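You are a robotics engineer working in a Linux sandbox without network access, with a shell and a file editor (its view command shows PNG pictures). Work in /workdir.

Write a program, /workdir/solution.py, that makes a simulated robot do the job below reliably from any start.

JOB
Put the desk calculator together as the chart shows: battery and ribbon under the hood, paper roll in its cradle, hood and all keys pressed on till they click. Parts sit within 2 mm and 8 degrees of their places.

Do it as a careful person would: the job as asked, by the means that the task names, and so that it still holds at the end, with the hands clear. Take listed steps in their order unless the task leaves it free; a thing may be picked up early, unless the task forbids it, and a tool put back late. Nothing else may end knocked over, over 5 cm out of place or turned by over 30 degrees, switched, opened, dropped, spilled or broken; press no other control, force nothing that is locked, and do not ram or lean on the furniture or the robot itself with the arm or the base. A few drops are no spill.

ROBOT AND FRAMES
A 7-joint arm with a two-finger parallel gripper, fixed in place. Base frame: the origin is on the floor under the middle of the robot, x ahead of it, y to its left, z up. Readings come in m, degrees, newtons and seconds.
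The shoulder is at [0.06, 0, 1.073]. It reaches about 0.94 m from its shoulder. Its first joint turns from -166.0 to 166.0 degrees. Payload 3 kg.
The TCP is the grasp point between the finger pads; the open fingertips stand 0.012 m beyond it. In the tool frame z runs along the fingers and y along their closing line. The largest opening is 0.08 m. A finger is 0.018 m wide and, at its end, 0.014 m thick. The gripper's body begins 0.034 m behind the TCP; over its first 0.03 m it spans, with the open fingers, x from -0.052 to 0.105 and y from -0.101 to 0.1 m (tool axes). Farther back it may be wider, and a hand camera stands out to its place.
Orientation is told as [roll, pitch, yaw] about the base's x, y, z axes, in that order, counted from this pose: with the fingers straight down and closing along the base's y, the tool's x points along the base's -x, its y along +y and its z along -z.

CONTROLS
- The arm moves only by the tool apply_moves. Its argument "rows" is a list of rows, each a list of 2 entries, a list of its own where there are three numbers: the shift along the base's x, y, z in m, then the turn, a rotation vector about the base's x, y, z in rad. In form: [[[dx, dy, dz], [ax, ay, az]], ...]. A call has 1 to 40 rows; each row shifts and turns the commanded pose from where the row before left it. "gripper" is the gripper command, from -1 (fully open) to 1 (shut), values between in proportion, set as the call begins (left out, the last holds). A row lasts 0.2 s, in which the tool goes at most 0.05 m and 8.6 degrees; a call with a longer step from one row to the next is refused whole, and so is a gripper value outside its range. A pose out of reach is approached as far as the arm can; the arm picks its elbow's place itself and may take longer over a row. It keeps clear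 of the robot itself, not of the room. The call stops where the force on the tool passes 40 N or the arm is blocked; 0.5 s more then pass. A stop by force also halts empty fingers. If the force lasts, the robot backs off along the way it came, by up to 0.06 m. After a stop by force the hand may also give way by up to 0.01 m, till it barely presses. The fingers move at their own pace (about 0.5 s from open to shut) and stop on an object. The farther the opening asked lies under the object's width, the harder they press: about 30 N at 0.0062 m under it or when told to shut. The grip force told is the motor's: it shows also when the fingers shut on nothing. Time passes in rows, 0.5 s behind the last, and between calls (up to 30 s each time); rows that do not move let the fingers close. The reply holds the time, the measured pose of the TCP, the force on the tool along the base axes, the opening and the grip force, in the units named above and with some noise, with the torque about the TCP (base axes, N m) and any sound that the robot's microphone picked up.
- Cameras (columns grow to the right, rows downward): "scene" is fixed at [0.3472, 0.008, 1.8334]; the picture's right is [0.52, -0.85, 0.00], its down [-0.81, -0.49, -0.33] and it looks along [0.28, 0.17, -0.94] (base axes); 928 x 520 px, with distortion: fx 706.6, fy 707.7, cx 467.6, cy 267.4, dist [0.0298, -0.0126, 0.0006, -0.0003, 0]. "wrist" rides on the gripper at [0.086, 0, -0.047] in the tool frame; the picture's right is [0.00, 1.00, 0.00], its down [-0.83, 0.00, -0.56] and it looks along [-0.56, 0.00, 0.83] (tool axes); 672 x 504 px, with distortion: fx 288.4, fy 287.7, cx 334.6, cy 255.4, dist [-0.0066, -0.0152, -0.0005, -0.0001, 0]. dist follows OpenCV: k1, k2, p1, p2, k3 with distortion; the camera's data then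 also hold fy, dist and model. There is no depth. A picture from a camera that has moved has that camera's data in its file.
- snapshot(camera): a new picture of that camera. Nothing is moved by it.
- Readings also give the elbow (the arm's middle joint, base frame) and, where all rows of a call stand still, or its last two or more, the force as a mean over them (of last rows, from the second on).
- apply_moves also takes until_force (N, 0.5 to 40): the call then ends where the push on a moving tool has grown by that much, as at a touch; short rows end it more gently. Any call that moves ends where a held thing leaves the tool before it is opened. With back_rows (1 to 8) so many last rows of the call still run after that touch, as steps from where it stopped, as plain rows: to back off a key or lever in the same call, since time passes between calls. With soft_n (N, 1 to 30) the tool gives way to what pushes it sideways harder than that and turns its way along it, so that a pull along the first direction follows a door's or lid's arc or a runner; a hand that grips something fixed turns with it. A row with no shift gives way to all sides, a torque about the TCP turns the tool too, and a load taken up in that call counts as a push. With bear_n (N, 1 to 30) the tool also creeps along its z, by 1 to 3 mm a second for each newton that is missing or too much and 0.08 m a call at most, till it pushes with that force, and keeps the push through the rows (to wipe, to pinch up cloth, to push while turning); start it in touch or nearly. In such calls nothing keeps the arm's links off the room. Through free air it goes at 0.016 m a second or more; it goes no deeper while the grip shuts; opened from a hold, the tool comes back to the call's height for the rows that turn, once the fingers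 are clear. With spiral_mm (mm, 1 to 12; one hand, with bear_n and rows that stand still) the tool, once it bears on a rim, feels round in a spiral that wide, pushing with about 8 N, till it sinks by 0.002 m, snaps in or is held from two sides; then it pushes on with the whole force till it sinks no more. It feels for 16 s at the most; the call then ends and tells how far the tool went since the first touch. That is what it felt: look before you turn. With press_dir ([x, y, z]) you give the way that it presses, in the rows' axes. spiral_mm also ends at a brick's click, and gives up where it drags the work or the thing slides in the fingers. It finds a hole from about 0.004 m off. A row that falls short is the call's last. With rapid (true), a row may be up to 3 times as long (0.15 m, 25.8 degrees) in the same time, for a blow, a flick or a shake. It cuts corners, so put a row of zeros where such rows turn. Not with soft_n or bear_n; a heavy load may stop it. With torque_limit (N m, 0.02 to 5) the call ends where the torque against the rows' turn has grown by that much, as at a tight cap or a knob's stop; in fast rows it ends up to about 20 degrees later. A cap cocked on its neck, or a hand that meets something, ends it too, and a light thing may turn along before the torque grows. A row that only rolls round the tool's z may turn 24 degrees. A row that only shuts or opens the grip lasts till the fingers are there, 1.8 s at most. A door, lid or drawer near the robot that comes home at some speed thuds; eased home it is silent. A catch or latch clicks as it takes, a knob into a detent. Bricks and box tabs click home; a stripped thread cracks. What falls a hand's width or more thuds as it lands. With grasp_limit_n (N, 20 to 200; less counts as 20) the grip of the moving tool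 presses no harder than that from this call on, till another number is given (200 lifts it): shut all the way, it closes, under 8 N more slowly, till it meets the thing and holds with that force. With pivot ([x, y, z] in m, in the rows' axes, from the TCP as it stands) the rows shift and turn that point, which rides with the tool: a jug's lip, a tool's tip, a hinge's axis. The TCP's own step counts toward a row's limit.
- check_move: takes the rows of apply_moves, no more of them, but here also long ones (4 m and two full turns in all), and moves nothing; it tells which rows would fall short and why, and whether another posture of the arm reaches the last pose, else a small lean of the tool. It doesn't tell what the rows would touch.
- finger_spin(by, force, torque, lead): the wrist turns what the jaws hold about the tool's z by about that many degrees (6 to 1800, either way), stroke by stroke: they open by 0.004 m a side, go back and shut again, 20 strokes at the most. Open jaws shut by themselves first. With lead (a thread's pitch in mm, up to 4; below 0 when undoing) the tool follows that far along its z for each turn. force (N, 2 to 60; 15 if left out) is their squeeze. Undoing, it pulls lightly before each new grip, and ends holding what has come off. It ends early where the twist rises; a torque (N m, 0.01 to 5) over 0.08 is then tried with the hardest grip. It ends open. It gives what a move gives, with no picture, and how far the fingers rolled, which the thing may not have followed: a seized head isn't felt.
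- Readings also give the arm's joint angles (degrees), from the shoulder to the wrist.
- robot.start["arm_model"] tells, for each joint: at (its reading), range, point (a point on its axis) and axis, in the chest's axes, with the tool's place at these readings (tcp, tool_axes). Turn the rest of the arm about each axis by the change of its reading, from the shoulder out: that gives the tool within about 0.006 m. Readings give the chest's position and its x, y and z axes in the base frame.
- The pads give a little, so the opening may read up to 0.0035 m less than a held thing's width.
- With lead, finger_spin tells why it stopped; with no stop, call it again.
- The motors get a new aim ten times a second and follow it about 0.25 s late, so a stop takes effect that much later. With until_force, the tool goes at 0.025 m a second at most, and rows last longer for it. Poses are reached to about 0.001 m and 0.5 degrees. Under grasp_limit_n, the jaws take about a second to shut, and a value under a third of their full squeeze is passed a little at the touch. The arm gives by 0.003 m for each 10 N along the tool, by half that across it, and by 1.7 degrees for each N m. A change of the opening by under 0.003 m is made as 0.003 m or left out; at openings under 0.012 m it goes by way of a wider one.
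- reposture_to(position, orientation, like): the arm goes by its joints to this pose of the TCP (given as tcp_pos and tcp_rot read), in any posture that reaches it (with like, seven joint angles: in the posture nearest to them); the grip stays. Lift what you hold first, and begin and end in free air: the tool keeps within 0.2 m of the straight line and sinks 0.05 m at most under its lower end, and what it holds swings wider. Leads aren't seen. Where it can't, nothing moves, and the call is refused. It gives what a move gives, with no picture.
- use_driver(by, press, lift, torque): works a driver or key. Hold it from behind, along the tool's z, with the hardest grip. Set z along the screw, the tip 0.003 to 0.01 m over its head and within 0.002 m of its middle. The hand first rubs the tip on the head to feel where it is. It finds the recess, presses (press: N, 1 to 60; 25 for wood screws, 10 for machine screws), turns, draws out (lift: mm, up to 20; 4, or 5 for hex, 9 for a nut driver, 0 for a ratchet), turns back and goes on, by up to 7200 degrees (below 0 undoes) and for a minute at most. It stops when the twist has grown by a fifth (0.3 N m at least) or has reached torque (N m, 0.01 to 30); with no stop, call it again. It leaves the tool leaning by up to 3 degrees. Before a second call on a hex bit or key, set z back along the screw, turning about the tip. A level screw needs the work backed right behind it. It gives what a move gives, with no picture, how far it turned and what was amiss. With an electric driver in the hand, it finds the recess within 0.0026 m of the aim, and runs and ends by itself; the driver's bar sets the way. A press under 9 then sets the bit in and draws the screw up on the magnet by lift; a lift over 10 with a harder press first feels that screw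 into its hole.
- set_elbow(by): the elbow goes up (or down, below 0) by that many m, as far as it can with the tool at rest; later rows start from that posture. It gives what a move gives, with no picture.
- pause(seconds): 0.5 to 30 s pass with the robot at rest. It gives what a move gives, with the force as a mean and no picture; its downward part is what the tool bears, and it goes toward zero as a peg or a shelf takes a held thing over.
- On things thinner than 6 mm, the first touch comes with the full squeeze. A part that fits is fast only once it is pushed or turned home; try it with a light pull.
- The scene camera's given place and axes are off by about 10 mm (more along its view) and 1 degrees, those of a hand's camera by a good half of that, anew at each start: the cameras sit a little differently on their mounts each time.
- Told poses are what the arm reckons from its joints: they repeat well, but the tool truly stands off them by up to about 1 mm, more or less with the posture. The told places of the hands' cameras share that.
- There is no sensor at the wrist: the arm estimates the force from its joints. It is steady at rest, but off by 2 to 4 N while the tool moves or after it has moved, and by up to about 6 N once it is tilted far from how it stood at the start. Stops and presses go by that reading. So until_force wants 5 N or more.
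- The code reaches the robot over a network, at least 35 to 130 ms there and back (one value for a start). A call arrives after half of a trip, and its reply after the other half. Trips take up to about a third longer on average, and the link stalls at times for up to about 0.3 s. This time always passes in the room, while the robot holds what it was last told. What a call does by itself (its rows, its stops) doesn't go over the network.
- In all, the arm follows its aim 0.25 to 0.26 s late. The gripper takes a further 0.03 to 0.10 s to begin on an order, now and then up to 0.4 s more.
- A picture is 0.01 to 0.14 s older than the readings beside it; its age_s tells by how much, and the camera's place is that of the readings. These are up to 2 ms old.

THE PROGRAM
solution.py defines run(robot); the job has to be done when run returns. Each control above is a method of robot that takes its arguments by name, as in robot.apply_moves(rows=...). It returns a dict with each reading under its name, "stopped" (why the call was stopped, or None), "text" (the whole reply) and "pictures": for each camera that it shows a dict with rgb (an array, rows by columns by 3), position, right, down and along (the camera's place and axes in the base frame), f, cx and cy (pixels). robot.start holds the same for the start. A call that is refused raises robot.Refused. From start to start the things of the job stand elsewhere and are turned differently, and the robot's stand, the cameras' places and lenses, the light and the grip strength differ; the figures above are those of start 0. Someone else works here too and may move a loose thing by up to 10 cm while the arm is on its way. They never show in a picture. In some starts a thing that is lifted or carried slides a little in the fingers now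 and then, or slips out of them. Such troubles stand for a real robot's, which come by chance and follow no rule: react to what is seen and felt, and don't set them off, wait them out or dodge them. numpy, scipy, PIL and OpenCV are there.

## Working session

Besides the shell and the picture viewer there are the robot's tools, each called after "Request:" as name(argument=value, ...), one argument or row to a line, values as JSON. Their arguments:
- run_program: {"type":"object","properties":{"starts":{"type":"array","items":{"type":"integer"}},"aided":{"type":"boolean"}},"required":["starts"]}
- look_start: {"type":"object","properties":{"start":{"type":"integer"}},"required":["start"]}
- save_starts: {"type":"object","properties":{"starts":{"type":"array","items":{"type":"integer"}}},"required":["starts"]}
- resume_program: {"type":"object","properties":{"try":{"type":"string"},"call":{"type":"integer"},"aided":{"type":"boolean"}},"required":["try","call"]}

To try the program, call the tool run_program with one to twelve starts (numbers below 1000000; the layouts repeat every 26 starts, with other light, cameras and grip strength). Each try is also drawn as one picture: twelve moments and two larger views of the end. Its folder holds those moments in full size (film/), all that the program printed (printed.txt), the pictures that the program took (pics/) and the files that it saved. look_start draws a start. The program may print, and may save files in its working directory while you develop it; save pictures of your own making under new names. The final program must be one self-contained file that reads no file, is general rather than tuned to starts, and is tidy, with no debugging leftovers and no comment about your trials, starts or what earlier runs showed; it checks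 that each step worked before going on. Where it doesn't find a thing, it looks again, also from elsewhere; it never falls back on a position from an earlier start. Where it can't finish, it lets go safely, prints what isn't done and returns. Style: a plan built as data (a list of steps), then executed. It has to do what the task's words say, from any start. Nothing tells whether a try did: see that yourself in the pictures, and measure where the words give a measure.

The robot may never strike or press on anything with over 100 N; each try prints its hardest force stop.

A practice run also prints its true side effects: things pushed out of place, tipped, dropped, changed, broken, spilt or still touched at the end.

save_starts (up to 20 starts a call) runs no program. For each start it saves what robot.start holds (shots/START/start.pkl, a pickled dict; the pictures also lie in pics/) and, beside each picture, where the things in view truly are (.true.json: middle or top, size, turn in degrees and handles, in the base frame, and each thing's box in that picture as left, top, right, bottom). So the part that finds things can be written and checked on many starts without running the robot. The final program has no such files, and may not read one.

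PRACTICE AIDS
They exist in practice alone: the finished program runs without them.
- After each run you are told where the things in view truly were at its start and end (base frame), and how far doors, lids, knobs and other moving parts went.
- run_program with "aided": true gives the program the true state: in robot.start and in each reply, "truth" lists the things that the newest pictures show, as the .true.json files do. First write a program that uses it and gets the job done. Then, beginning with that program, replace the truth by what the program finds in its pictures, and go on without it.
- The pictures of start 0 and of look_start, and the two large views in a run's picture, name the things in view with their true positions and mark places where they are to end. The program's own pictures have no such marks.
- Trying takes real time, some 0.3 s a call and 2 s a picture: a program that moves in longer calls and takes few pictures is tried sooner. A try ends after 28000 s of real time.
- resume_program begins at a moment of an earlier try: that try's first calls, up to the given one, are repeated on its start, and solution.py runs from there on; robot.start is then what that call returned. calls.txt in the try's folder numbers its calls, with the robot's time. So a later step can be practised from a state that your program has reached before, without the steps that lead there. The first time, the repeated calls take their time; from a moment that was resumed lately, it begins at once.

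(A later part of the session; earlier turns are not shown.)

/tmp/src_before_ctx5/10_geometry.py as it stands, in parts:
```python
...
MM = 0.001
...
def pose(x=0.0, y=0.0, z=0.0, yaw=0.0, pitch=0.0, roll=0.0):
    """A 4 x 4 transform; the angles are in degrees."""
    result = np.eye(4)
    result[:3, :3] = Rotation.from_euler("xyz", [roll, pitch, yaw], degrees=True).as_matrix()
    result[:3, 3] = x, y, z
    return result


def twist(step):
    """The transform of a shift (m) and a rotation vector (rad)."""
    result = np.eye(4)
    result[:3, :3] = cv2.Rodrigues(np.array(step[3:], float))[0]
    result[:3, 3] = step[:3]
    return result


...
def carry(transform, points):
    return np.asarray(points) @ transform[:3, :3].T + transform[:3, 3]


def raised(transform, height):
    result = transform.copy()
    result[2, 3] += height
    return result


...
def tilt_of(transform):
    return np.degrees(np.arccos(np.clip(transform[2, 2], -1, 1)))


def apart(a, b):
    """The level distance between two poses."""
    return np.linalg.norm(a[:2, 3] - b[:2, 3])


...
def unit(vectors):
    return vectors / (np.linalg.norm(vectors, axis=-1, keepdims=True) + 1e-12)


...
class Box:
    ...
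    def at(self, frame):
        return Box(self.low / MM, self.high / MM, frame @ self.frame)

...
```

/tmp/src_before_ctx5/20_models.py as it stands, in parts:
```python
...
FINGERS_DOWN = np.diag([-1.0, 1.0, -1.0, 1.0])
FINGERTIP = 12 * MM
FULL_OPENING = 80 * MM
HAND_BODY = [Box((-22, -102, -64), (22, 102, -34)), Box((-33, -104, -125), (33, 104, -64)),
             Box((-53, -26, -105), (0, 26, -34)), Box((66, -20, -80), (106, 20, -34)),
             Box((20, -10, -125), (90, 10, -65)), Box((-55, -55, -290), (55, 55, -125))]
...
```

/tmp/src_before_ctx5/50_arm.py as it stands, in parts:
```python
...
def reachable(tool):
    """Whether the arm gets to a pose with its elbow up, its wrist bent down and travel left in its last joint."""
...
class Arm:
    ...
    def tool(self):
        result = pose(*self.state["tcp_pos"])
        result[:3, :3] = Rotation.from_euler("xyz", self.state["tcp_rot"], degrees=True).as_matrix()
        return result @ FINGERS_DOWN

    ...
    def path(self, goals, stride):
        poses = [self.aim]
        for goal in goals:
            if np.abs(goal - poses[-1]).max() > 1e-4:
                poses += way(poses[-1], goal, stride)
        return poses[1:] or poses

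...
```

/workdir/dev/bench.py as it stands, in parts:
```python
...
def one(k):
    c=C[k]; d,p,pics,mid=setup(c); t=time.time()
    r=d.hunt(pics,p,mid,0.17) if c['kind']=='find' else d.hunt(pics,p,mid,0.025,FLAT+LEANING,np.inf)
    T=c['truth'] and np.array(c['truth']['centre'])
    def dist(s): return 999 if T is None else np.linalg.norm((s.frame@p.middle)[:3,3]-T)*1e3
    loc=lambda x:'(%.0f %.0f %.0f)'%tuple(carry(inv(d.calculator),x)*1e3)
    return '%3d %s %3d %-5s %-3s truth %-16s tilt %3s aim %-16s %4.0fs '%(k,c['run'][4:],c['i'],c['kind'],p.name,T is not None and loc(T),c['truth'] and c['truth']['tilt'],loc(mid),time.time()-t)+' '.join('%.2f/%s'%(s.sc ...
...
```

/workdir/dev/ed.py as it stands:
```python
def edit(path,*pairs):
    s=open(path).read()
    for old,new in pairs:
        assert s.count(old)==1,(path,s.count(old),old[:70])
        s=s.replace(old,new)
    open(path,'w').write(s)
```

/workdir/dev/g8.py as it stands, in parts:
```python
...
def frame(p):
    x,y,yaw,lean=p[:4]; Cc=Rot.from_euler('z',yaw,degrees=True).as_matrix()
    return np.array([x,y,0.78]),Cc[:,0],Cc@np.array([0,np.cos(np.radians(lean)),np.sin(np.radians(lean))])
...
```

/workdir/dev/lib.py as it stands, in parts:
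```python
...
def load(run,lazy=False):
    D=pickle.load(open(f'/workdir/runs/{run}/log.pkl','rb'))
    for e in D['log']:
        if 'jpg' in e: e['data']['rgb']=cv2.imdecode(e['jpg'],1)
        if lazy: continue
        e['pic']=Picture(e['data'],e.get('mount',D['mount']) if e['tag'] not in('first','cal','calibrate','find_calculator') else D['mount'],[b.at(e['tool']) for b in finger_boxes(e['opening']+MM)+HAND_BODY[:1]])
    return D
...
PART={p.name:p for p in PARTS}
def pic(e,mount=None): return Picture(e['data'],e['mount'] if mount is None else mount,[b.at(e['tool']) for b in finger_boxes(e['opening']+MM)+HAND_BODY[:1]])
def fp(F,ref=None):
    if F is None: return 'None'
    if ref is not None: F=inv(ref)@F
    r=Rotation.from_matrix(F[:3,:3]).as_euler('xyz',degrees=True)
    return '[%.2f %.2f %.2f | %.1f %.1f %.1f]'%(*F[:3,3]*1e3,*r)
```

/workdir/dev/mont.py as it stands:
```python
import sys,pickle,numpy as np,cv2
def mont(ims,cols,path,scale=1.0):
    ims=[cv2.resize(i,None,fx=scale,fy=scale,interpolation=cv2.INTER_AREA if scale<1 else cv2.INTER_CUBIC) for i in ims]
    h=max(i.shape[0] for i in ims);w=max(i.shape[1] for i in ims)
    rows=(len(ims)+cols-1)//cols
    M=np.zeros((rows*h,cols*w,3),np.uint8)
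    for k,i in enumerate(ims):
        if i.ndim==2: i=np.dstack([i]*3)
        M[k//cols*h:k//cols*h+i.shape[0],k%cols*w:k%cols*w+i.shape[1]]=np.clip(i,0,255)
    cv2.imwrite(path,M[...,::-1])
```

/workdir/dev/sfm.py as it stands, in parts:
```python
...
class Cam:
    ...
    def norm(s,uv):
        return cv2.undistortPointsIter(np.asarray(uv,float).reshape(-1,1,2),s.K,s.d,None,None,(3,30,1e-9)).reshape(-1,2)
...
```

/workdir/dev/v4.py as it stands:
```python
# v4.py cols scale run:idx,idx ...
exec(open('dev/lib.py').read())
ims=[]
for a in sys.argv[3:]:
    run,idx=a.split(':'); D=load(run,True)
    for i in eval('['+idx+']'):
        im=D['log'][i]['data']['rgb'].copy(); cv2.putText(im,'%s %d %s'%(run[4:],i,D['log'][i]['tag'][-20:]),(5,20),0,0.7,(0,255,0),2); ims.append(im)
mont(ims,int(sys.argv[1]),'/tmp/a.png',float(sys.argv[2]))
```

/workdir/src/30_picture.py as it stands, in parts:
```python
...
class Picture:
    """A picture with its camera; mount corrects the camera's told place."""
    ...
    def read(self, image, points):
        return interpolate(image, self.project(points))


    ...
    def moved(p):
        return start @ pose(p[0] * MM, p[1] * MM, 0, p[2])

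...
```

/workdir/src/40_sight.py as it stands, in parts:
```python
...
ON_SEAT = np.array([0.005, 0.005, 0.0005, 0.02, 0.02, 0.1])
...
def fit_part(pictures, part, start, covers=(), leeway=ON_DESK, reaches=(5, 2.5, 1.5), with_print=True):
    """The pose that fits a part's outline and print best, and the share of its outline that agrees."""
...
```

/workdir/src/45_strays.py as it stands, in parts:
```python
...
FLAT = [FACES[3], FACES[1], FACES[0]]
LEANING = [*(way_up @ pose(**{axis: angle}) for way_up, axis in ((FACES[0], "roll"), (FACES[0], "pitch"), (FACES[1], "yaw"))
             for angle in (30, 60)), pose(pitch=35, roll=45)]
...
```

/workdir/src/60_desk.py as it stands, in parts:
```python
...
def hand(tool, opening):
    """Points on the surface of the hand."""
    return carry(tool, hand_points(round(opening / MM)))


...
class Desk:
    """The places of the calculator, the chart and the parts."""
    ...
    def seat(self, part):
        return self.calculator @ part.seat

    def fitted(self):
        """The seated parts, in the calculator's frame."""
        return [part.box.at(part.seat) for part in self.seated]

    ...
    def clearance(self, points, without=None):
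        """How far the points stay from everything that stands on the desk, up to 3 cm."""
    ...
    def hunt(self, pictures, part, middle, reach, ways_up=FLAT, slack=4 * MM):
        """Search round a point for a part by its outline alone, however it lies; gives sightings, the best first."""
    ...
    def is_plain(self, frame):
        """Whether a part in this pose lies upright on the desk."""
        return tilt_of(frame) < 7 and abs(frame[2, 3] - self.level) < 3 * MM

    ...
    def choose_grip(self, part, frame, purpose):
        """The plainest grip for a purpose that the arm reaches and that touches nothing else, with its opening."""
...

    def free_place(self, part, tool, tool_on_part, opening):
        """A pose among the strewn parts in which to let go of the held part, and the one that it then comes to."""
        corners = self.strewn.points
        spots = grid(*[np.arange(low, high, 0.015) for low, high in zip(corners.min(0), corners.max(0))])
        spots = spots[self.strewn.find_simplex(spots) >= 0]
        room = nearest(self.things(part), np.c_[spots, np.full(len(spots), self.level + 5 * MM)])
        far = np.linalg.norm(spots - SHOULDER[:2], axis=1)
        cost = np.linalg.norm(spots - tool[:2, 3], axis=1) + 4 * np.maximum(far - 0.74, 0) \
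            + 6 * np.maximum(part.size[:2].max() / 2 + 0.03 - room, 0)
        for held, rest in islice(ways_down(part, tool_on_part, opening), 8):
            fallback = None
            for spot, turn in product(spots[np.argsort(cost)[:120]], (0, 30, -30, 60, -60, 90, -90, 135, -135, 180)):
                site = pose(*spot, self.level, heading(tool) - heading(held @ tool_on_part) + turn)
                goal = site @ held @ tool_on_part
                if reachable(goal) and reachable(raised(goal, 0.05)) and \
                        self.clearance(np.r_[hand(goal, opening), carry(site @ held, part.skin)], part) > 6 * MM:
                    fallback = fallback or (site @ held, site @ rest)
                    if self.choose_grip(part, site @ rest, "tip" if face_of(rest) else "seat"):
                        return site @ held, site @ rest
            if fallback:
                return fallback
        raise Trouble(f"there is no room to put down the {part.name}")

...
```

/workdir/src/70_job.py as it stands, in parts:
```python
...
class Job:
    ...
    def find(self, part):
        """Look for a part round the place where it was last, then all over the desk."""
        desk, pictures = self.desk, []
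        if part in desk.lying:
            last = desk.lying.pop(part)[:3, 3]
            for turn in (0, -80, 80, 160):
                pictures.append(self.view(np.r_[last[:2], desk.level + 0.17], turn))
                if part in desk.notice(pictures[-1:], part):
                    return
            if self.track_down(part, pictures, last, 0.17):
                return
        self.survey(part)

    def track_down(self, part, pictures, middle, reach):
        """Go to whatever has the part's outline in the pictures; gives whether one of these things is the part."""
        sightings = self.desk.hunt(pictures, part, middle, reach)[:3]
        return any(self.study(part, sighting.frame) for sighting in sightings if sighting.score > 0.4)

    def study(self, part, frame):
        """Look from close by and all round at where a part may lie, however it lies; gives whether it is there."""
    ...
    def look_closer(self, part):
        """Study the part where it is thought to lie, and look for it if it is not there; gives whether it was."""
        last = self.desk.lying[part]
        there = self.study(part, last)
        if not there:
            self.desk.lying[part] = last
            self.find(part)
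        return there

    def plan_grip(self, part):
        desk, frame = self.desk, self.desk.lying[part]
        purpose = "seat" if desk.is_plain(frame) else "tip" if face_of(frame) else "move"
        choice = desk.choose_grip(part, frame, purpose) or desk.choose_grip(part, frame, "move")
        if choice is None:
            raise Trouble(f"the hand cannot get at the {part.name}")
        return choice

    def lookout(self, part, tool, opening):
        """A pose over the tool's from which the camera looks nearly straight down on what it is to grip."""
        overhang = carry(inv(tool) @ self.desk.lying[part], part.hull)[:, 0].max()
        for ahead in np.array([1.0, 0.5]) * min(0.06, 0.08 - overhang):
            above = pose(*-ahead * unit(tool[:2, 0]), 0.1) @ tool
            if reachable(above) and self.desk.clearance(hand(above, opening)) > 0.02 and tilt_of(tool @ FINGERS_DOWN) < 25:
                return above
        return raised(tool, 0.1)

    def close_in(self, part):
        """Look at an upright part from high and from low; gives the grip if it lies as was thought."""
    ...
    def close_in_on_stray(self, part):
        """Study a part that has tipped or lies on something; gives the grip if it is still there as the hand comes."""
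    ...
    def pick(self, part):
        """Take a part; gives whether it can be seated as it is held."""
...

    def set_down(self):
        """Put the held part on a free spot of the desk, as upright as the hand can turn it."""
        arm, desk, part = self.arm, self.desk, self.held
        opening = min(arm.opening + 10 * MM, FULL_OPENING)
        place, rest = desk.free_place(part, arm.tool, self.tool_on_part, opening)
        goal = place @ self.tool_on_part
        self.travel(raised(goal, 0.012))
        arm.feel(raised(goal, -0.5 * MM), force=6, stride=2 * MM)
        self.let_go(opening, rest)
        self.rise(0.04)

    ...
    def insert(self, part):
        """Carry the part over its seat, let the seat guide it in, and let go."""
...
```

View /tmp/a.png

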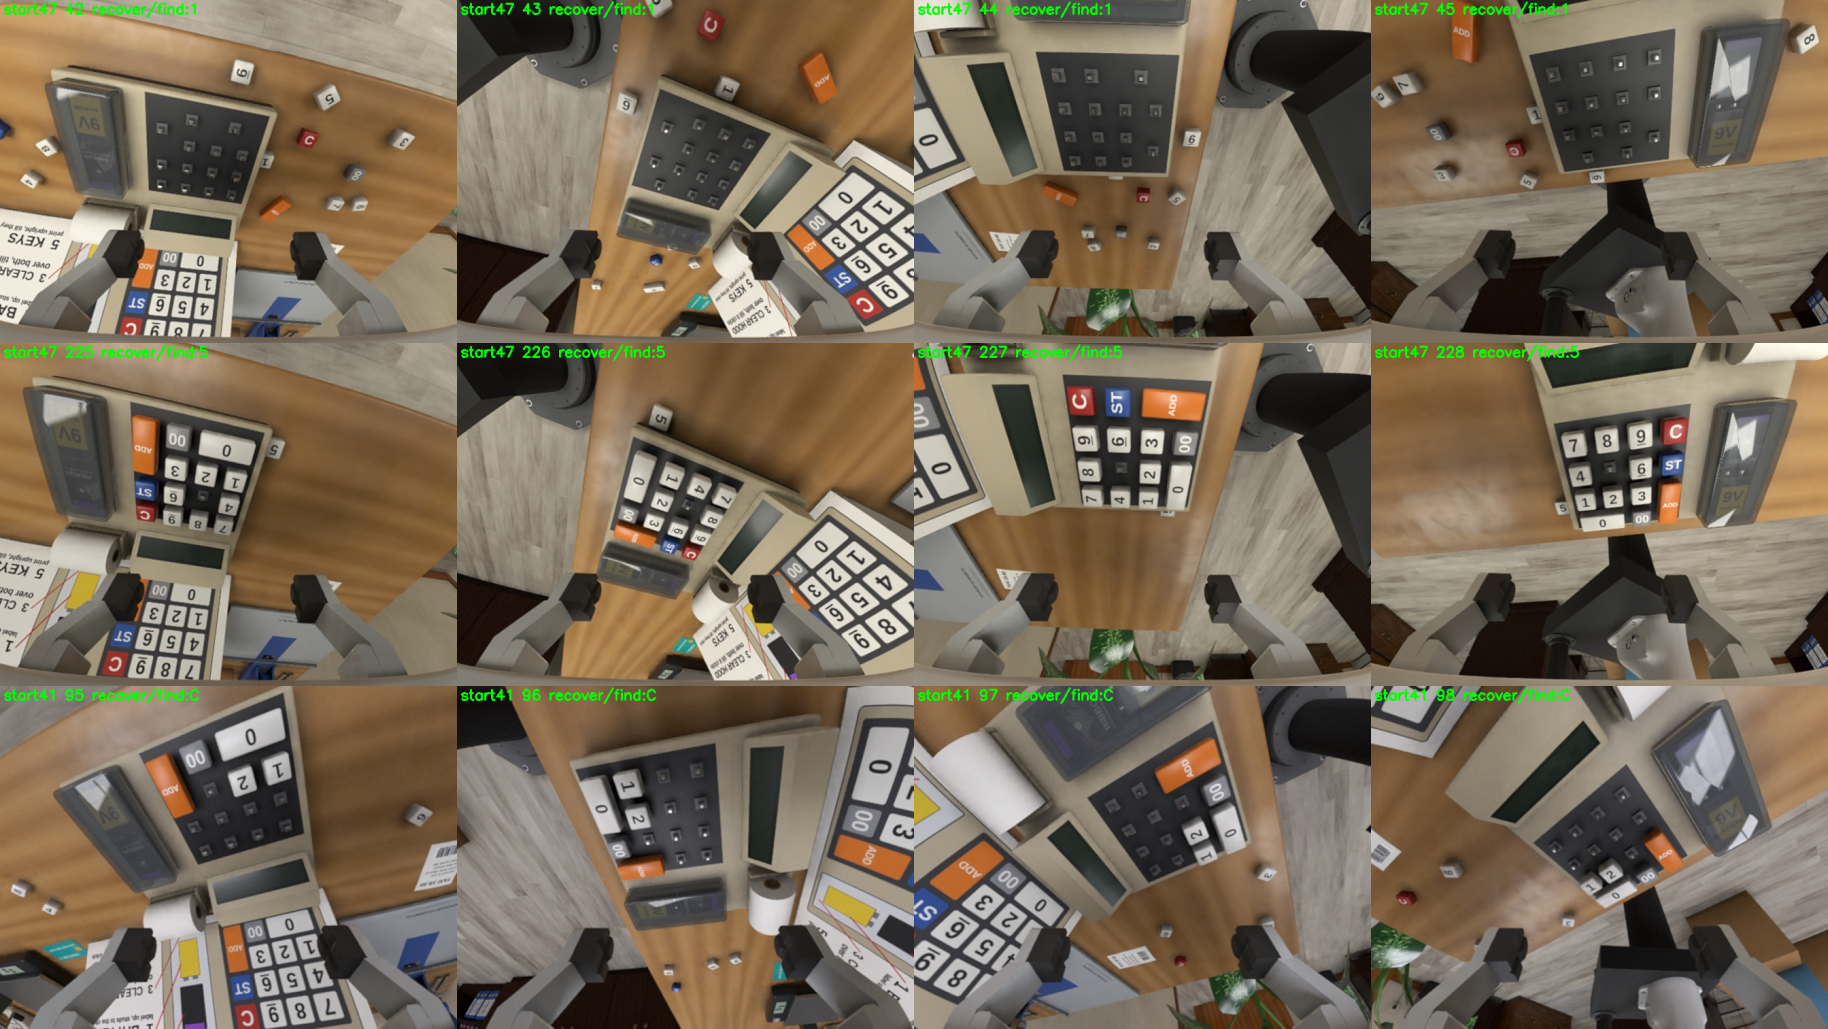

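```bash
cd /workdir && sed -e "s/r=d.hunt(pics,p,mid,0.17) if/r=d.hunt(pics,p,mid,0.11,LEANING) if/" dev/bench.py > dev/bench2.py && python3 dev/bench2.py /tmp/bench_028.pkl "k in (163,101,20,35,132,4,106,87)" | cut -c1-170
cat > dev/t5.py <<'EOF'
exec(open('dev/lib.py').read())
import resource
D=load('028_start43',True); L=D['log']
idx=[i for i,e in enumerate(L) if e['tag'].endswith('survey:8')][:22]
E=[L[i] for i in idx]; chart=D['chart']; del D,L
pics=[pic(e) for e in E]
d=Desk(); d.calculator=E[0]['calc']; d.chart=chart; d.seated=[PART[n] for n in E[0]['seated']]; d.lying={PART[n]:f for n,f in E[0]['lying'].items() if n!='8'}
print('before',resource.getrusage(0).ru_maxrss/1e3)
for name in ('8','hood'):
  t=time.time(); r=d.hunt(pics,PART[name],carry(d.chart,[0,-0.15,0]),0.6); print(name,time.time()-t,[('%.2f'%s.score,fp(s.frame@PART[name].middle,d.calculator)) for s in r[:4]])
  print('after',resource.getrusage(0).ru_maxrss/1e3)
EOF
python3 dev/t5.py
```

```text
  4 start41  95 find  C   truth (-340 74 6)      tilt   0 aim (-30 -13 170)      21s 0.35/(-78 -52 62)
 20 start41 202 find  4   truth (-25 -19 50)     tilt  53 aim (-85 -25 170)      17s 0.98/1.2 0.37/(-56 2 63) 0.35/(0 -26 63)
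 35 start42 161 find  4   truth (-40 -21 47)     tilt 111 aim (-76 -24 170)      18s 0.94/1.3 0.46/(-79 -52 62) 0.33/(1 -26 62)
 87 start47  42 find  1   truth (-116 -36 8)     tilt   0 aim (-57 -64 170)      17s 0.48/8.0 0.45/(-63 -130 23) 0.39/(52 -77 75)
101 start47 187 find  6   truth (-59 -35 53)     tilt 116 aim (-21 -24 170)      21s 0.95/0.8 0.42/(-76 -52 62) 0.42/(5 1 67)
106 start47 225 find  5   truth (-117 -82 8)     tilt   0 aim (-71 -42 170)      17s 0.88/1.2 0.53/(-26 -54 61) 0.46/(-3 -27 65)
132 start49  62 find  2   truth (2 -49 48)       tilt 115 aim (-65 -53 170)      18s 0.99/1.4 0.56/(-134 -112 8) 0.55/(42 30 74)
163 start50 122 find  4   truth (-18 -59 52)     tilt 129 aim (-85 -26 170)      18s 1.00/1.4 0.60/(-141 -91 9) 0.54/(-27 -83 61)
before 505.668
8 29.034360647201538 [('0.78', '[33.87 30.24 43.49 | 179.4 -3.8 64.1]'), ('0.57', '[-317.62 129.88 9.13 | -177.6 3.8 86.4]'), ('0.53', '[-0.30 -57.89 65.69 | 164.5 2.0 94.0]'), ('0.51', '[-333.42 130.77 9.80 | -175.7 -2.3 84.6]')]
after 505.668
hood 23.4083731174469 [('0.69', '[481.46 143.79 19.30 | -0.4 10.0 -89.4]'), ('0.68', '[452.86 143.42 19.50 | -2.3 9.4 -87.4]'), ('0.51', '[433.51 143.03 19.64 | -2.6 11.1 -87.2]'), ('0.34', '[-352.70 140.78 15.77 | -1.5 -0.0 -94.4]')]
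after 505.668
```

```bash
cd /workdir && awk '/install:hood/{f=1} /insert:hood/{exit} f' runs/028_start42/dev.txt | grep -v "^   #" | cut -c1-200 | head -70; python3 dev/v4.py 4 0.68 028_start42:47,48,49,50,51,52,53,54,55,56,57,58
```

```text
 install:hood real 437
  pick:hood real 437
   approach:hood real 437
     -> plan_grip ('[0.00 1.71 24.40 | 0.0 -20.0 -90.0]', 'seat', 63, 26)
     -> notice 2:0.88
    find:hood real 442
     -> notice 4:0.98 2:0.73
     -> notice 4:0.76 2:0.93 6:0.74 ST:0.95
     -> notice ST:0.97 6:0.77 4:0.85 2:0.85 0:0.75
     -> notice 4:0.75 ST:0.88 2:0.80
     track_down:hood real 465
     -> hunt [('0.76', '[878.17 114.82 779.27 | 0.6 0.3 -45.1]'), ('0.57', '[1036.89 35.43 783.42 | -0.3 -1.8 -134.9]'), ('0.56', '[962.78 72.63 810.84 | 32.6 -87.3 -168.3]')]
      study:hood real 479
     -> notice 4:0.85 2:0.85 ST:0.96 6:0.76
     -> hunt [('0.76', '[877.95 114.41 779.50 | 0.7 0.3 -45.2]'), ('0.55', '[889.33 125.60 779.71 | 0.7 -0.1 -45.2]'), ('0.41', '[859.15 96.64 779.52 | 0.9 3.5 -45.0]')]
     -> study (True, '[878.17 114.82 779.27 | 0.6 0.3 -45.1]', '[877.95 114.41 779.50 | 0.0 0.0 -45.2]')
     -> plan_grip ('[-0.00 -1.71 24.40 | 0.0 -20.0 90.0]', 'seat', 63, 26)
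     -> notice 2:0.87
    find:hood real 540
     -> notice 4:0.98 2:0.80
     -> notice 2:0.86 4:0.70 6:0.74 ST:0.95
     -> notice ST:0.96 4:0.88 6:0.77 2:0.88 0:0.72
     -> notice ST:0.84 2:0.81
     track_down:hood real 575
     -> hunt [('0.79', '[878.10 114.79 779.32 | 0.6 0.2 -45.2]'), ('0.56', '[1015.69 57.19 783.65 | -0.5 6.3 -134.7]'), ('0.56', '[1037.31 35.78 783.29 | -0.4 6.4 -134.8]')]
      study:hood real 594
     -> notice 4:0.84 2:0.86 ST:0.94 6:0.75
     -> hunt [('0.70', '[878.02 114.62 779.52 | 0.4 0.8 -45.1]'), ('0.48', '[892.96 129.11 779.58 | 0.5 -0.6 -45.2]'), ('0.42', '[859.00 95.83 779.34 | 0.6 0.9 -45.1]')]
     -> study (True, '[878.10 114.79 779.32 | 0.6 0.2 -45.2]', '[878.02 114.62 779.52 | 0.0 0.0 -45.1]')
     -> plan_grip ('[-0.00 -1.71 24.40 | 0.0 -20.0 90.0]', 'seat', 63, 26)
     -> notice 2:0.92
    find:hood real 672
     -> notice 4:0.98 2:0.77
     -> notice 2:0.91 4:0.75 6:0.73 ST:0.93
     -> notice 4:0.89 6:0.77 2:0.89 ST:0.96 0:0.72
     -> notice 4:0.73 ST:0.84 2:0.75
     track_down:hood real 704
     -> hunt [('0.72', '[878.04 114.84 779.01 | 0.6 0.1 -45.1]'), ('0.55', '[1009.48 26.22 809.52 | -1.5 -87.0 -133.5]'), ('0.53', '[892.49 128.78 778.94 | 0.2 -1.2 -45.2]')]
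      study:hood real 729
     -> notice ST:0.93 2:0.84 4:0.86 6:0.78
     -> hunt [('0.77', '[877.81 114.38 779.51 | 0.7 0.1 -45.1]'), ('0.53', '[889.34 125.64 779.60 | 0.4 -1.1 -45.1]'), ('0.39', '[858.00 95.21 779.38 | 0.7 1.9 -45.2]')]
     -> study (True, '[878.04 114.84 779.01 | 0.6 0.1 -45.1]', '[877.81 114.38 779.51 | 0.0 0.0 -45.1]')
     -> plan_grip ('[-0.00 -1.71 24.40 | 0.0 -20.0 90.0]', 'seat', 63, 26)
     -> notice 2:0.88
    find:hood real 803
     -> notice 2:0.78 4:0.98
     -> notice 4:0.75 2:0.88 6:0.76 ST:0.92
     -> notice ST:0.96 6:0.84 4:0.88 0:0.72 2:0.89
     -> notice 4:0.72 ST:0.87 2:0.81
     track_down:hood real 835
     -> hunt [('0.78', '[878.05 114.58 779.04 | 0.6 -0.1 -45.2]'), ('0.60', '[996.01 39.24 809.87 | -5.0 -86.9 -129.9]'), ('0.54', '[892.30 128.49 779.16 | 0.3 -1.0 -45.3]')]
      study:hood real 853
     -> notice ST:0.95 4:0.85 2:0.84 6:0.75
     -> hunt [('0.63', '[878.06 114.94 779.46 | 0.4 1.5 -45.2]'), ('0.39', '[909.24 145.30 779.74 | 0.6 -0.6 -45.2]'), ('0.36', '[857.48 94.95 779.20 | 0.8 3.3 -45.0]')]
     -> study (True, '[878.05 114.58 779.04 | 0.6 -0.1 -45.2]', '[878.06 114.94 779.46 | 0.0 0.0 -45.2]')
     -> plan_grip ('[-0.43 -0.75 24.62 | 0.0 10.0 -120.0]', 'move', 76, 61)
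     -> notice hood:0.85 4:0.78 2:0.76 ST:0.89
     -> examine ('hood', 0.73, '[0.26 0.05 0.32 | 0.2 -0.2 0.1]')
     -> examine ('hood', 0.7, '[0.32 -0.65 -0.13 | 0.2 -0.0 -0.1]')
     -> pick [-0.35 -0.61 24.58 | 0.0 10.0 -120.0]False
  set_down real 939
     -> free_place ('[787.96 -2.20 779.89 | 0.0 0.0 -74.9]', '[787.96 -2.20 779.89 | 0.0 0.0 -74.9]')
  pick:hood real 947
   approach:hood real 947
     -> plan_grip ('[0.00 0.00 24.70 | 0.0 0.0 90.0]', 'seat', 63, 6)
     -> notice hood:1.00 2:0.81 4:0.96 ST:0.87
     -> plan_grip ('[0.00 0.00 24.70 | 0.0 0.0 -90.0]', 'seat', 63, 6)
     -> notice hood:0.90 2:0.88 4:0.88 ST:0.93 6:0.66
     -> examine ('hood', 0.71, '[0.26 -0.05 -0.20 | -0.1 -0.1 0.3]')
     -> examine ('hood', 0.73, '[0.17 0.10 0.12 | -0.1 -0.0 0.2]')
```

View /tmp/a.png

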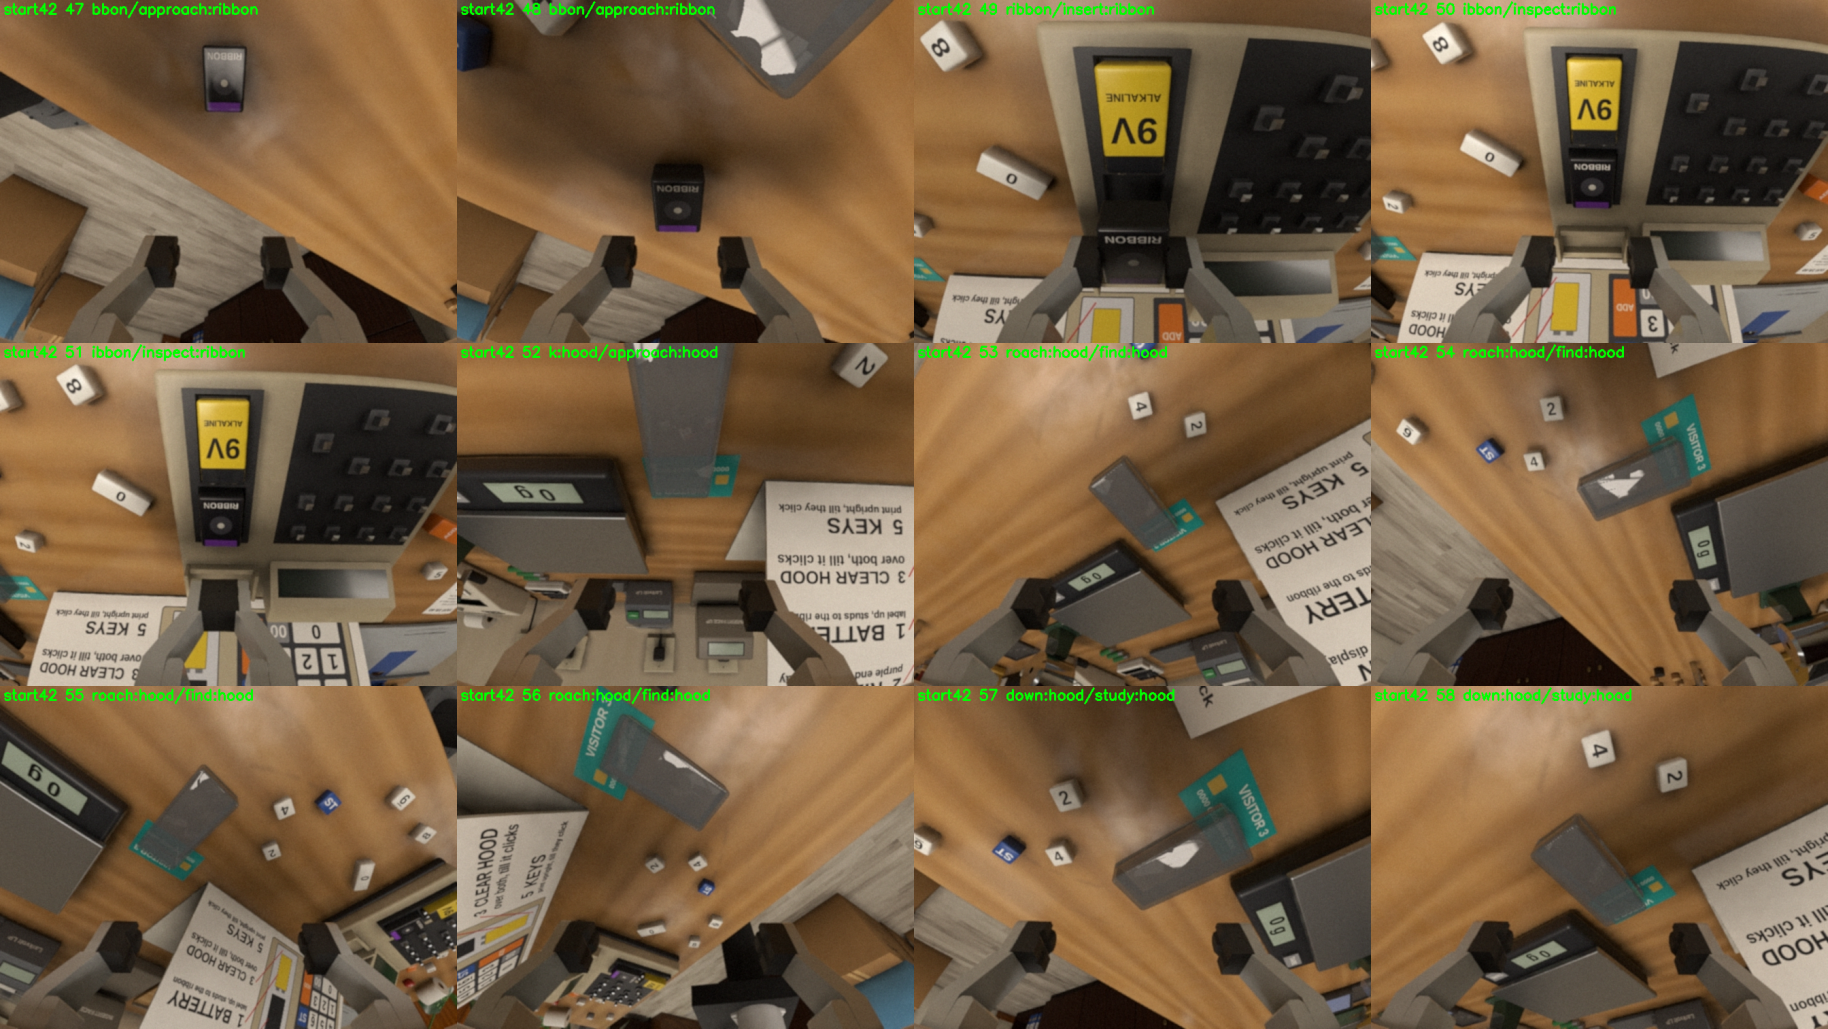

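```bash
cd /workdir && python3 - <<'EOF'
import sys; sys.path.insert(0,'dev')
from ed import edit
edit('src/70_job.py',
('''        """A pose over the tool's from which the camera looks nearly straight down on what it is to grip."""
        overhang = carry(inv(tool) @ self.desk.lying[part], part.hull)[:, 0].max()
        for ahead in np.array([1.0, 0.5]) * min(0.06, 0.08 - overhang):
            above = pose(*-ahead * unit(tool[:2, 0]), 0.1) @ tool
            if reachable(above) and self.desk.clearance(hand(above, opening)) > 0.02 and tilt_of(tool @ FINGERS_DOWN) < 25:
                return above
        return raised(tool, 0.1)
''','''        """A pose over the tool's from which the camera sees all of the part, as nearly from above as can be."""
        for ahead in np.arange(0.06, -0.05, -0.015):
            above = pose(*-ahead * unit(tool[:2, 0]), 0.1) @ tool
            in_view = carry(inv(above) @ self.desk.lying[part], part.hull)[:, 0].max() < CAMERA_OFFSET
            if in_view and reachable(above) and self.desk.clearance(hand(above, opening)) > 0.02:
                return above
        return raised(tool, 0.1)
'''),
('''            if self.track_down(part, pictures, last, 0.17):
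                return
''','''            if self.track_down(part, pictures, last, 0.17) or self.track_down(part, pictures, last, 0.11, LEANING):
                return
'''),
('''    def track_down(self, part, pictures, middle, reach):
        """Go to whatever has the part's outline in the pictures; gives whether one of these things is the part."""
        sightings = self.desk.hunt(pictures, part, middle, reach)[:3]
        return any(self.study(part, sighting.frame) for sighting in sightings if sighting.score > 0.4)
''','''    def track_down(self, part, pictures, middle, reach, ways_up=FLAT):
        """Go to whatever has the part's outline in the pictures; gives whether one of these things is the part."""
        sightings = self.desk.hunt(pictures, part, middle, reach, ways_up)[:3]
        return any(self.study(part, sighting.frame) for sighting in sightings if sighting.score > 0.85 * part.plainness)
'''),
('''                self.find(part)
            grip = self.close_in(part) if self.desk.is_plain(self.desk.lying[part]) else self.close_in_on_stray(part)
            if grip:
                return grip
''','''                self.find(part)
            frame, blocker = self.desk.lying[part], self.desk.in_the_way(part)
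            if blocker:
                self.pick(blocker)
                self.set_down(away_from=frame)
                continue
            grip = self.close_in(part) if self.desk.is_plain(frame) else self.close_in_on_stray(part)
            if grip:
                return grip
'''),
('''    def set_down(self):''','''    def set_down(self, away_from=None):'''),
('desk.free_place(part, arm.tool, self.tool_on_part, opening)','desk.free_place(part, arm.tool, self.tool_on_part, opening, away_from)'))
edit('src/20_models.py',('''FULL_OPENING = 80 * MM
''','''FULL_OPENING = 80 * MM
CAMERA_OFFSET = 86 * MM
'''))
edit('src/60_desk.py',
('''    def free_place(self, part, tool, tool_on_part, opening):''','''    def in_the_way(self, part):
        """A loose part that keeps the hand from this one, if there is such a part and it can be moved."""
        frame, everything, blocker = self.lying[part], self.lying, None
        neighbours = sorted(everything, key=lambda other: apart(everything[other], frame))[1:5]
        for count in range(len(neighbours) + 1):
            self.lying = {other: place for other, place in everything.items() if other not in neighbours[:count]}
            if self.choose_grip(part, frame, "move"):
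                blocker = neighbours[count - 1] if count else None
                break
        self.lying = everything
        return blocker if blocker and self.choose_grip(blocker, everything[blocker], "move") else None

    def free_place(self, part, tool, tool_on_part, opening, away_from):'''),
('''        for held, rest in islice(ways_down''','''        if away_from is not None:
            cost += 6 * np.maximum(0.2 - np.linalg.norm(spots - away_from[:2, 3], axis=1), 0)
        for held, rest in islice(ways_down'''))
EOF
sed -n 1312,1375p runs/028_start49/dev.txt | cut -c1-200
```

```text
     -> notice 6:0.89
   #734 t2119 n5   [210.88 -64.94 50.39 | 0.1 0.2 -128.7] e(-0.6 -0.1 -0.3) w31.1 F(-2 1 -1) q(32 18 -174)  
   #735 look 213
     -> examine ('6', 0.89, '[-0.13 0.27 0.67 | 0.1 -0.0 0.1]')
     -> examine ('6', 0.92, '[-0.09 0.14 0.10 | 0.1 0.1 -0.1]')
   #736 t2121 n1   [211.78 -65.25 38.69 | 0.1 -0.2 -128.2] e(0.0 -0.3 0.3) w31.1 F(-0 1 -1) q(32 17 -175)  
   #737 t2123 n6  uf [211.58 -64.66 21.09 | 0.1 -0.2 -128.2] e(-0.2 0.3 -0.3) w31.1 F(-0 2 0) q(33 16 -175)  
   #738 t2124 n1 op0  [211.58 -64.76 21.39 | 0.2 0.3 -128.3] e(-0.2 0.2 0.0) w18.2 F(-0 1 0) q(33 16 -175)  
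     -> pick [-0.05 0.00 21.13 | 0.0 0.0 0.0]True
   #739 t2127 n35   [168.29 -57.71 38.28 | -0.3 0.1 178.5] e(144.9 -24.6 -57.8) w0.0 F(-0 0 -1) q(44 7 -124)  stopped in row 9: the held thing left the tool; the commanded pose is now the measured one
     TROUBLE install:6 a move was stopped: stopped in row 9: the held thing left the tool; the commanded pose is now the measured one
 recover real 3522
  find:6 real 3522
   #740 t2132 n20 op80  [168.39 -57.85 169.98 | 0.2 -0.1 50.1] e(0.1 -0.2 -0.0) w80.1 F(-1 1 -2) q(64 -15 -6)  
   #741 look 214
     -> notice 6:0.87
 install:6 real 3525
  pick:6 real 3525
   approach:6 real 3525
     -> plan_grip ('[0.00 0.00 21.10 | 0.0 0.0 0.0]', 'seat', 31, 2)
   #742 t2138 n22 op31  [127.97 -72.34 121.19 | -0.2 0.2 -166.9] e(-0.3 0.5 -0.1) w30.4 F(-1 2 1) q(45 7 -138)  
   #743 look 215
     -> notice 6:0.88
   #744 t2141 n5   [186.59 -59.82 50.78 | -0.1 -0.0 -167.9] e(0.2 -0.3 -0.4) w30.4 F(-0 0 -1) q(44 5 -141)  
   #745 look 216
     -> examine ('6', 0.89, '[-0.08 0.03 0.34 | 0.1 0.0 0.0]')
     -> examine ('6', 0.91, '[-0.09 0.01 0.08 | 0.1 0.0 0.1]')
   #746 t2143 n1   [186.49 -59.73 38.68 | -0.1 -0.0 -167.9] e(0.1 -0.2 0.2) w30.4 F(-1 1 -0) q(44 5 -140)  
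   #747 t2145 n6  uf [186.69 -59.44 21.58 | -0.1 -0.0 -167.9] e(0.3 0.1 0.1) w30.4 F(-1 2 1) q(44 5 -140)  
   #748 t2146 n1 op0  [186.69 -59.44 21.68 | -0.1 -0.0 -167.9] e(0.3 0.1 0.2) w17.8 F(-1 2 1) q(44 5 -140)  
     -> pick [-0.28 0.00 21.29 | 0.0 0.0 0.0]True
  insert:6 real 3537
   #749 t2154 n31   [-25.68 -25.32 86.06 | -0.1 -0.1 -0.1] e(-0.4 -0.3 -0.2) w17.8 F(0 1 0) q(94 -27 55)  
   #750 look 217
     -> fit_part ('[-1.08 0.23 -0.48 | 0.9 11.6 0.3]', 0.0, 0.24)
     -> fit_calculator ('[0.37 0.03 -0.04 | -0.0 0.0 0.0]', 0.98, 44)
   #751 t2156 n1   [-24.47 -23.64 81.09 | 0.6 -0.2 -0.3] e(0.8 1.4 5.8) w17.8 F(-1 -0 11) q(93 -26 54)  
   #752 t2157 n2   [-24.47 -23.64 81.09 | 0.6 -0.2 -0.3] e(0.8 1.4 5.8) w17.8 F(-1 -0 11) q(93 -26 54)  
   #753 t2158 n1   [-24.37 -23.74 80.79 | 0.9 -0.2 0.0] e(0.9 1.3 5.5) w17.8 F(-1 -0 22) q(93 -26 54)  
   #754 t2159 n1   [-25.87 -26.24 81.70 | -0.3 0.1 0.2] e(-0.2 -1.2 -4.6) w17.8 F(0 2 3) q(93 -26 54)  
     TROUBLE insert:6 the hand met something
     TROUBLE install:6 the hand met something
 recover real 3553
   #755 t2160 n2   [-25.98 -26.62 110.60 | -0.5 0.2 0.2] e(-0.3 -1.6 -5.7) w17.8 F(-1 1 -2) q(95 -29 56)  
   #756 t2162 n2   [-26.28 -26.62 110.60 | -0.4 0.2 0.2] e(-0.6 -1.6 -5.7) w17.8 F(-1 1 -2) q(95 -29 56)  
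   #757 t2163 n2   [-26.17 -24.82 116.00 | -0.1 -0.2 -0.3] e(-0.5 0.2 -0.3) w17.8 F(-0 -0 -2) q(96 -29 57)  
  set_down real 3557
     -> free_place ('[157.67 541.38 779.91 | 0.0 0.0 -0.2]', '[157.67 541.38 779.91 | 0.0 0.0 -0.2]')
   #758 t2166 n12   [-154.36 -18.25 33.58 | -0.0 0.5 -0.3] e(0.5 -0.1 0.3) w17.8 F(-0 1 -2) q(103 -22 65)  
   #759 t2169 n8  uf [-154.56 -17.86 24.48 | 0.2 0.1 -0.3] e(0.3 0.3 3.7) w17.8 F(-1 1 -1) q(103 -21 64)  TOUCH  8: the force on the tool changed by
   #760 t2170 n1 op28  [-154.56 -17.96 24.48 | 0.2 0.1 -0.3] e(0.3 0.2 -0.0) w28.0 F(-1 1 -1) q(103 -21 64)  
   #761 t2171 n3   [-154.26 -18.34 63.98 | 0.2 0.1 -0.3] e(0.6 -0.2 -0.5) w28.0 F(0 0 -2) q(105 -24 67)  
 install:6 real 3565
  pick:6 real 3565
   approach:6 real 3565
     -> plan_grip ('[0.00 0.00 21.10 | 0.0 0.0 0.0]', 'seat', 31, 2)
   #762 t2173 n5 op31  [-94.77 -18.61 120.99 | 0.2 0.1 -0.3] e(-0.2 -0.2 -0.1) w30.8 F(-1 1 -1) q(101 -28 65)  
   #763 look 218
     -> notice 6:0.96 3:0.98 5:0.85
   #764 t2176 n5   [-154.06 -18.45 51.18 | 0.1 -0.0 -0.3] e(-0.1 0.4 0.2) w30.8 F(-2 1 -1) q(104 -24 66)  
   #765 look 219
     -> examine ('6', 0.95, '[-0.12 0.12 0.60 | 0.1 0.1 0.0]')
     -> examine ('6', 0.94, '[0.06 0.08 -0.05 | 0.1 0.0 -0.0]')
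   #766 t2178 n1   [-153.56 -18.05 38.88 | 0.1 -0.0 -0.4] e(0.6 0.7 0.3) w30.8 F(-2 1 -1) q(104 -22 66)  
```

```bash
cd /workdir && cat > dev/t3.py <<'EOF'
exec(open('dev/lib.py').read())
import os,re
for run in sorted(os.listdir('runs')):
    if run[:3] not in sys.argv[1].split(',') or not os.path.exists(f'runs/{run}/log.pkl'): continue
    D=load(run,True); out=[]
    for name in ('hood','roll'):
      for tag in ('inspect:'+name,'review'):
        E=[e for e in D['log'] if e['tag'].endswith(tag)][:2 if tag=='review' else 1]
        if not E: continue
        e=E[-1]; part=PART[name]; seat=e['calc']@part.seat
        cov=[PART[n].box.at(e['calc']@PART[n].seat) for n in e['seated'] if n!=name]
        f,s=fit_part([pic(x) for x in E],part,raised(seat,0 if tag=='review' else part.rest),cov,ON_SEAT)
        out.append('%s %s %.2f (%.1f %.1f)'%(name,tag[:3],s,*(inv(seat)@f)[:2,3]*1e3))
    print(run,' | '.join(out))
EOF
python3 dev/t3.py 024,025,026,027,028
cat > dev/t6.py <<'EOF'
exec(open('dev/lib.py').read())
import re
from PIL import Image
txt=open('runs/028_start52/dev.txt').read()
m=re.findall(r"calibrate \(array\(\[(.*?)\]\), '\[(.*?)\]'",txt)[-1]
mount=twist(np.array([float(v) for v in m[0].split(',')])/[1e3,1e3,1e3,57.3,57.3,57.3]); v=[float(x) for x in m[1].replace('|','').split()]
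calc=pose(*np.array(v[:3])*MM,v[5])
fs=sorted(glob.glob('runs/028_start52/pics/*_wrist.png'))[1:]
def P(i):
    d=json.load(open(fs[i][:-3]+'json')); d['rgb']=np.array(Image.open(fs[i]).convert('RGB')); return Picture(d,mount)
d=Desk(); d.calculator=calc; d.seated=[PART['battery'],PART['ribbon']]; d.chart=calc@pose(0.1,0.25)
part=PART['hood']; cov=[b.at(calc) for b in d.fitted()]
print(fit_part([P(54)],part,raised(d.seat(part),0.001),cov,ON_SEAT)[1])
print([('%.2f'%s.score,fp(s.frame,calc)) for s in d.hunt([P(i) for i in range(55,59)],part,(d.seat(part)@part.middle)[:3,3],0.025,FLAT+LEANING,np.inf)])
EOF
python3 dev/t6.py
```

```text
026_start29 hood ins 0.76 (0.0 -1.1) | hood rev 0.35 (0.0 0.4) | roll ins 0.87 (-0.2 0.6) | roll rev 0.87 (-0.8 0.8)
026_start30 hood ins 0.74 (0.0 -1.0) | hood rev 0.72 (0.5 0.3) | roll ins 0.88 (-0.2 0.5) | roll rev 0.86 (0.5 0.6)
026_start31 hood ins 0.71 (0.4 -1.2) | hood rev 0.78 (-0.3 -0.4) | roll ins 0.96 (-0.5 0.4) | roll rev 0.75 (-0.0 0.2)
026_start33 hood ins 0.87 (0.0 -1.2) | roll ins 0.94 (-0.8 0.4)
026_start34 hood ins 0.87 (0.3 -0.5) | hood rev 0.80 (0.2 0.1) | roll ins 1.00 (0.3 0.2) | roll rev 0.93 (0.4 0.4)
026_start35 hood ins 0.87 (-0.3 -0.9) | hood rev 0.62 (0.8 1.2) | roll ins 1.00 (-0.6 0.7) | roll rev 0.93 (0.3 0.8)
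026_start36 hood ins 0.92 (0.2 -2.0) | hood rev 0.83 (-0.2 0.5) | roll ins 0.79 (0.0 0.3) | roll rev 0.79 (0.8 0.7)
026_start37 hood ins 0.78 (0.1 -0.8) | hood rev 0.95 (0.0 -0.2) | roll ins 0.94 (-0.1 0.2) | roll rev 0.79 (1.4 1.1)
026_start38 hood ins 0.82 (-0.0 -0.9) | hood rev 0.79 (0.6 0.4) | roll ins 0.81 (-0.1 0.8) | roll rev 0.80 (0.4 0.5)
026_start39 hood ins 0.72 (0.5 -1.1) | hood rev 0.87 (-0.1 -0.1) | roll ins 0.98 (0.2 -0.1) | roll rev 0.86 (0.8 0.8)
026_start40 hood ins 0.80 (0.3 -1.2) | hood rev 0.77 (0.7 0.5) | roll ins 0.94 (-0.3 0.5) | roll rev 0.88 (0.4 0.7)
026_start53 hood ins 0.64 (0.4 -0.8) | hood rev 0.81 (-0.2 0.1) | roll ins 0.90 (-0.2 0.5) | roll rev 0.77 (-0.1 0.5)
027_start33 hood ins 0.79 (-0.4 -0.8) | hood rev 0.92 (-0.5 -0.5) | roll ins 0.96 (-0.2 0.3) | roll rev 0.80 (0.5 0.5)
027_start36 hood ins 0.77 (0.0 0.4) | hood rev 0.87 (-0.1 0.0) | roll ins 0.85 (0.4 0.7) | roll rev 0.77 (1.2 1.2)
027_start40 hood ins 0.81 (0.2 -0.2) | hood rev 0.79 (0.7 1.0) | roll ins 0.98 (-0.5 0.7) | roll rev 0.93 (0.2 0.7)
028_start41 hood ins 0.85 (-0.3 -0.2) | roll ins 0.85 (-0.4 1.3)
028_start42 hood ins 0.60 (-0.5 -0.2) | hood rev 0.92 (-0.2 -0.1) | roll ins 0.89 (0.4 0.6) | roll rev 0.84 (0.5 0.6)
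028_start43 hood ins 0.77 (-0.1 -0.6) | roll ins 0.89 (-0.4 0.7)
028_start44 hood ins 0.71 (0.3 -0.6) | hood rev 0.77 (0.6 0.6) | roll ins 0.96 (-0.1 0.4) | roll rev 0.93 (-0.1 0.0)
028_start47 hood ins 0.75 (-0.4 0.5) | roll ins 0.96 (0.3 0.1)
028_start48 hood ins 0.75 (-0.3 -0.5) | hood rev 0.82 (-0.3 -0.2) | roll ins 0.90 (-0.2 1.0) | roll rev 0.81 (-0.0 0.4)
028_start49 hood ins 0.92 (-0.1 -0.3) | roll ins 0.63 (0.1 1.6)
028_start50 hood ins 0.81 (-0.2 -0.2) | roll ins 0.54 (0.1 0.8)
028_start51 
0.75
[]
```

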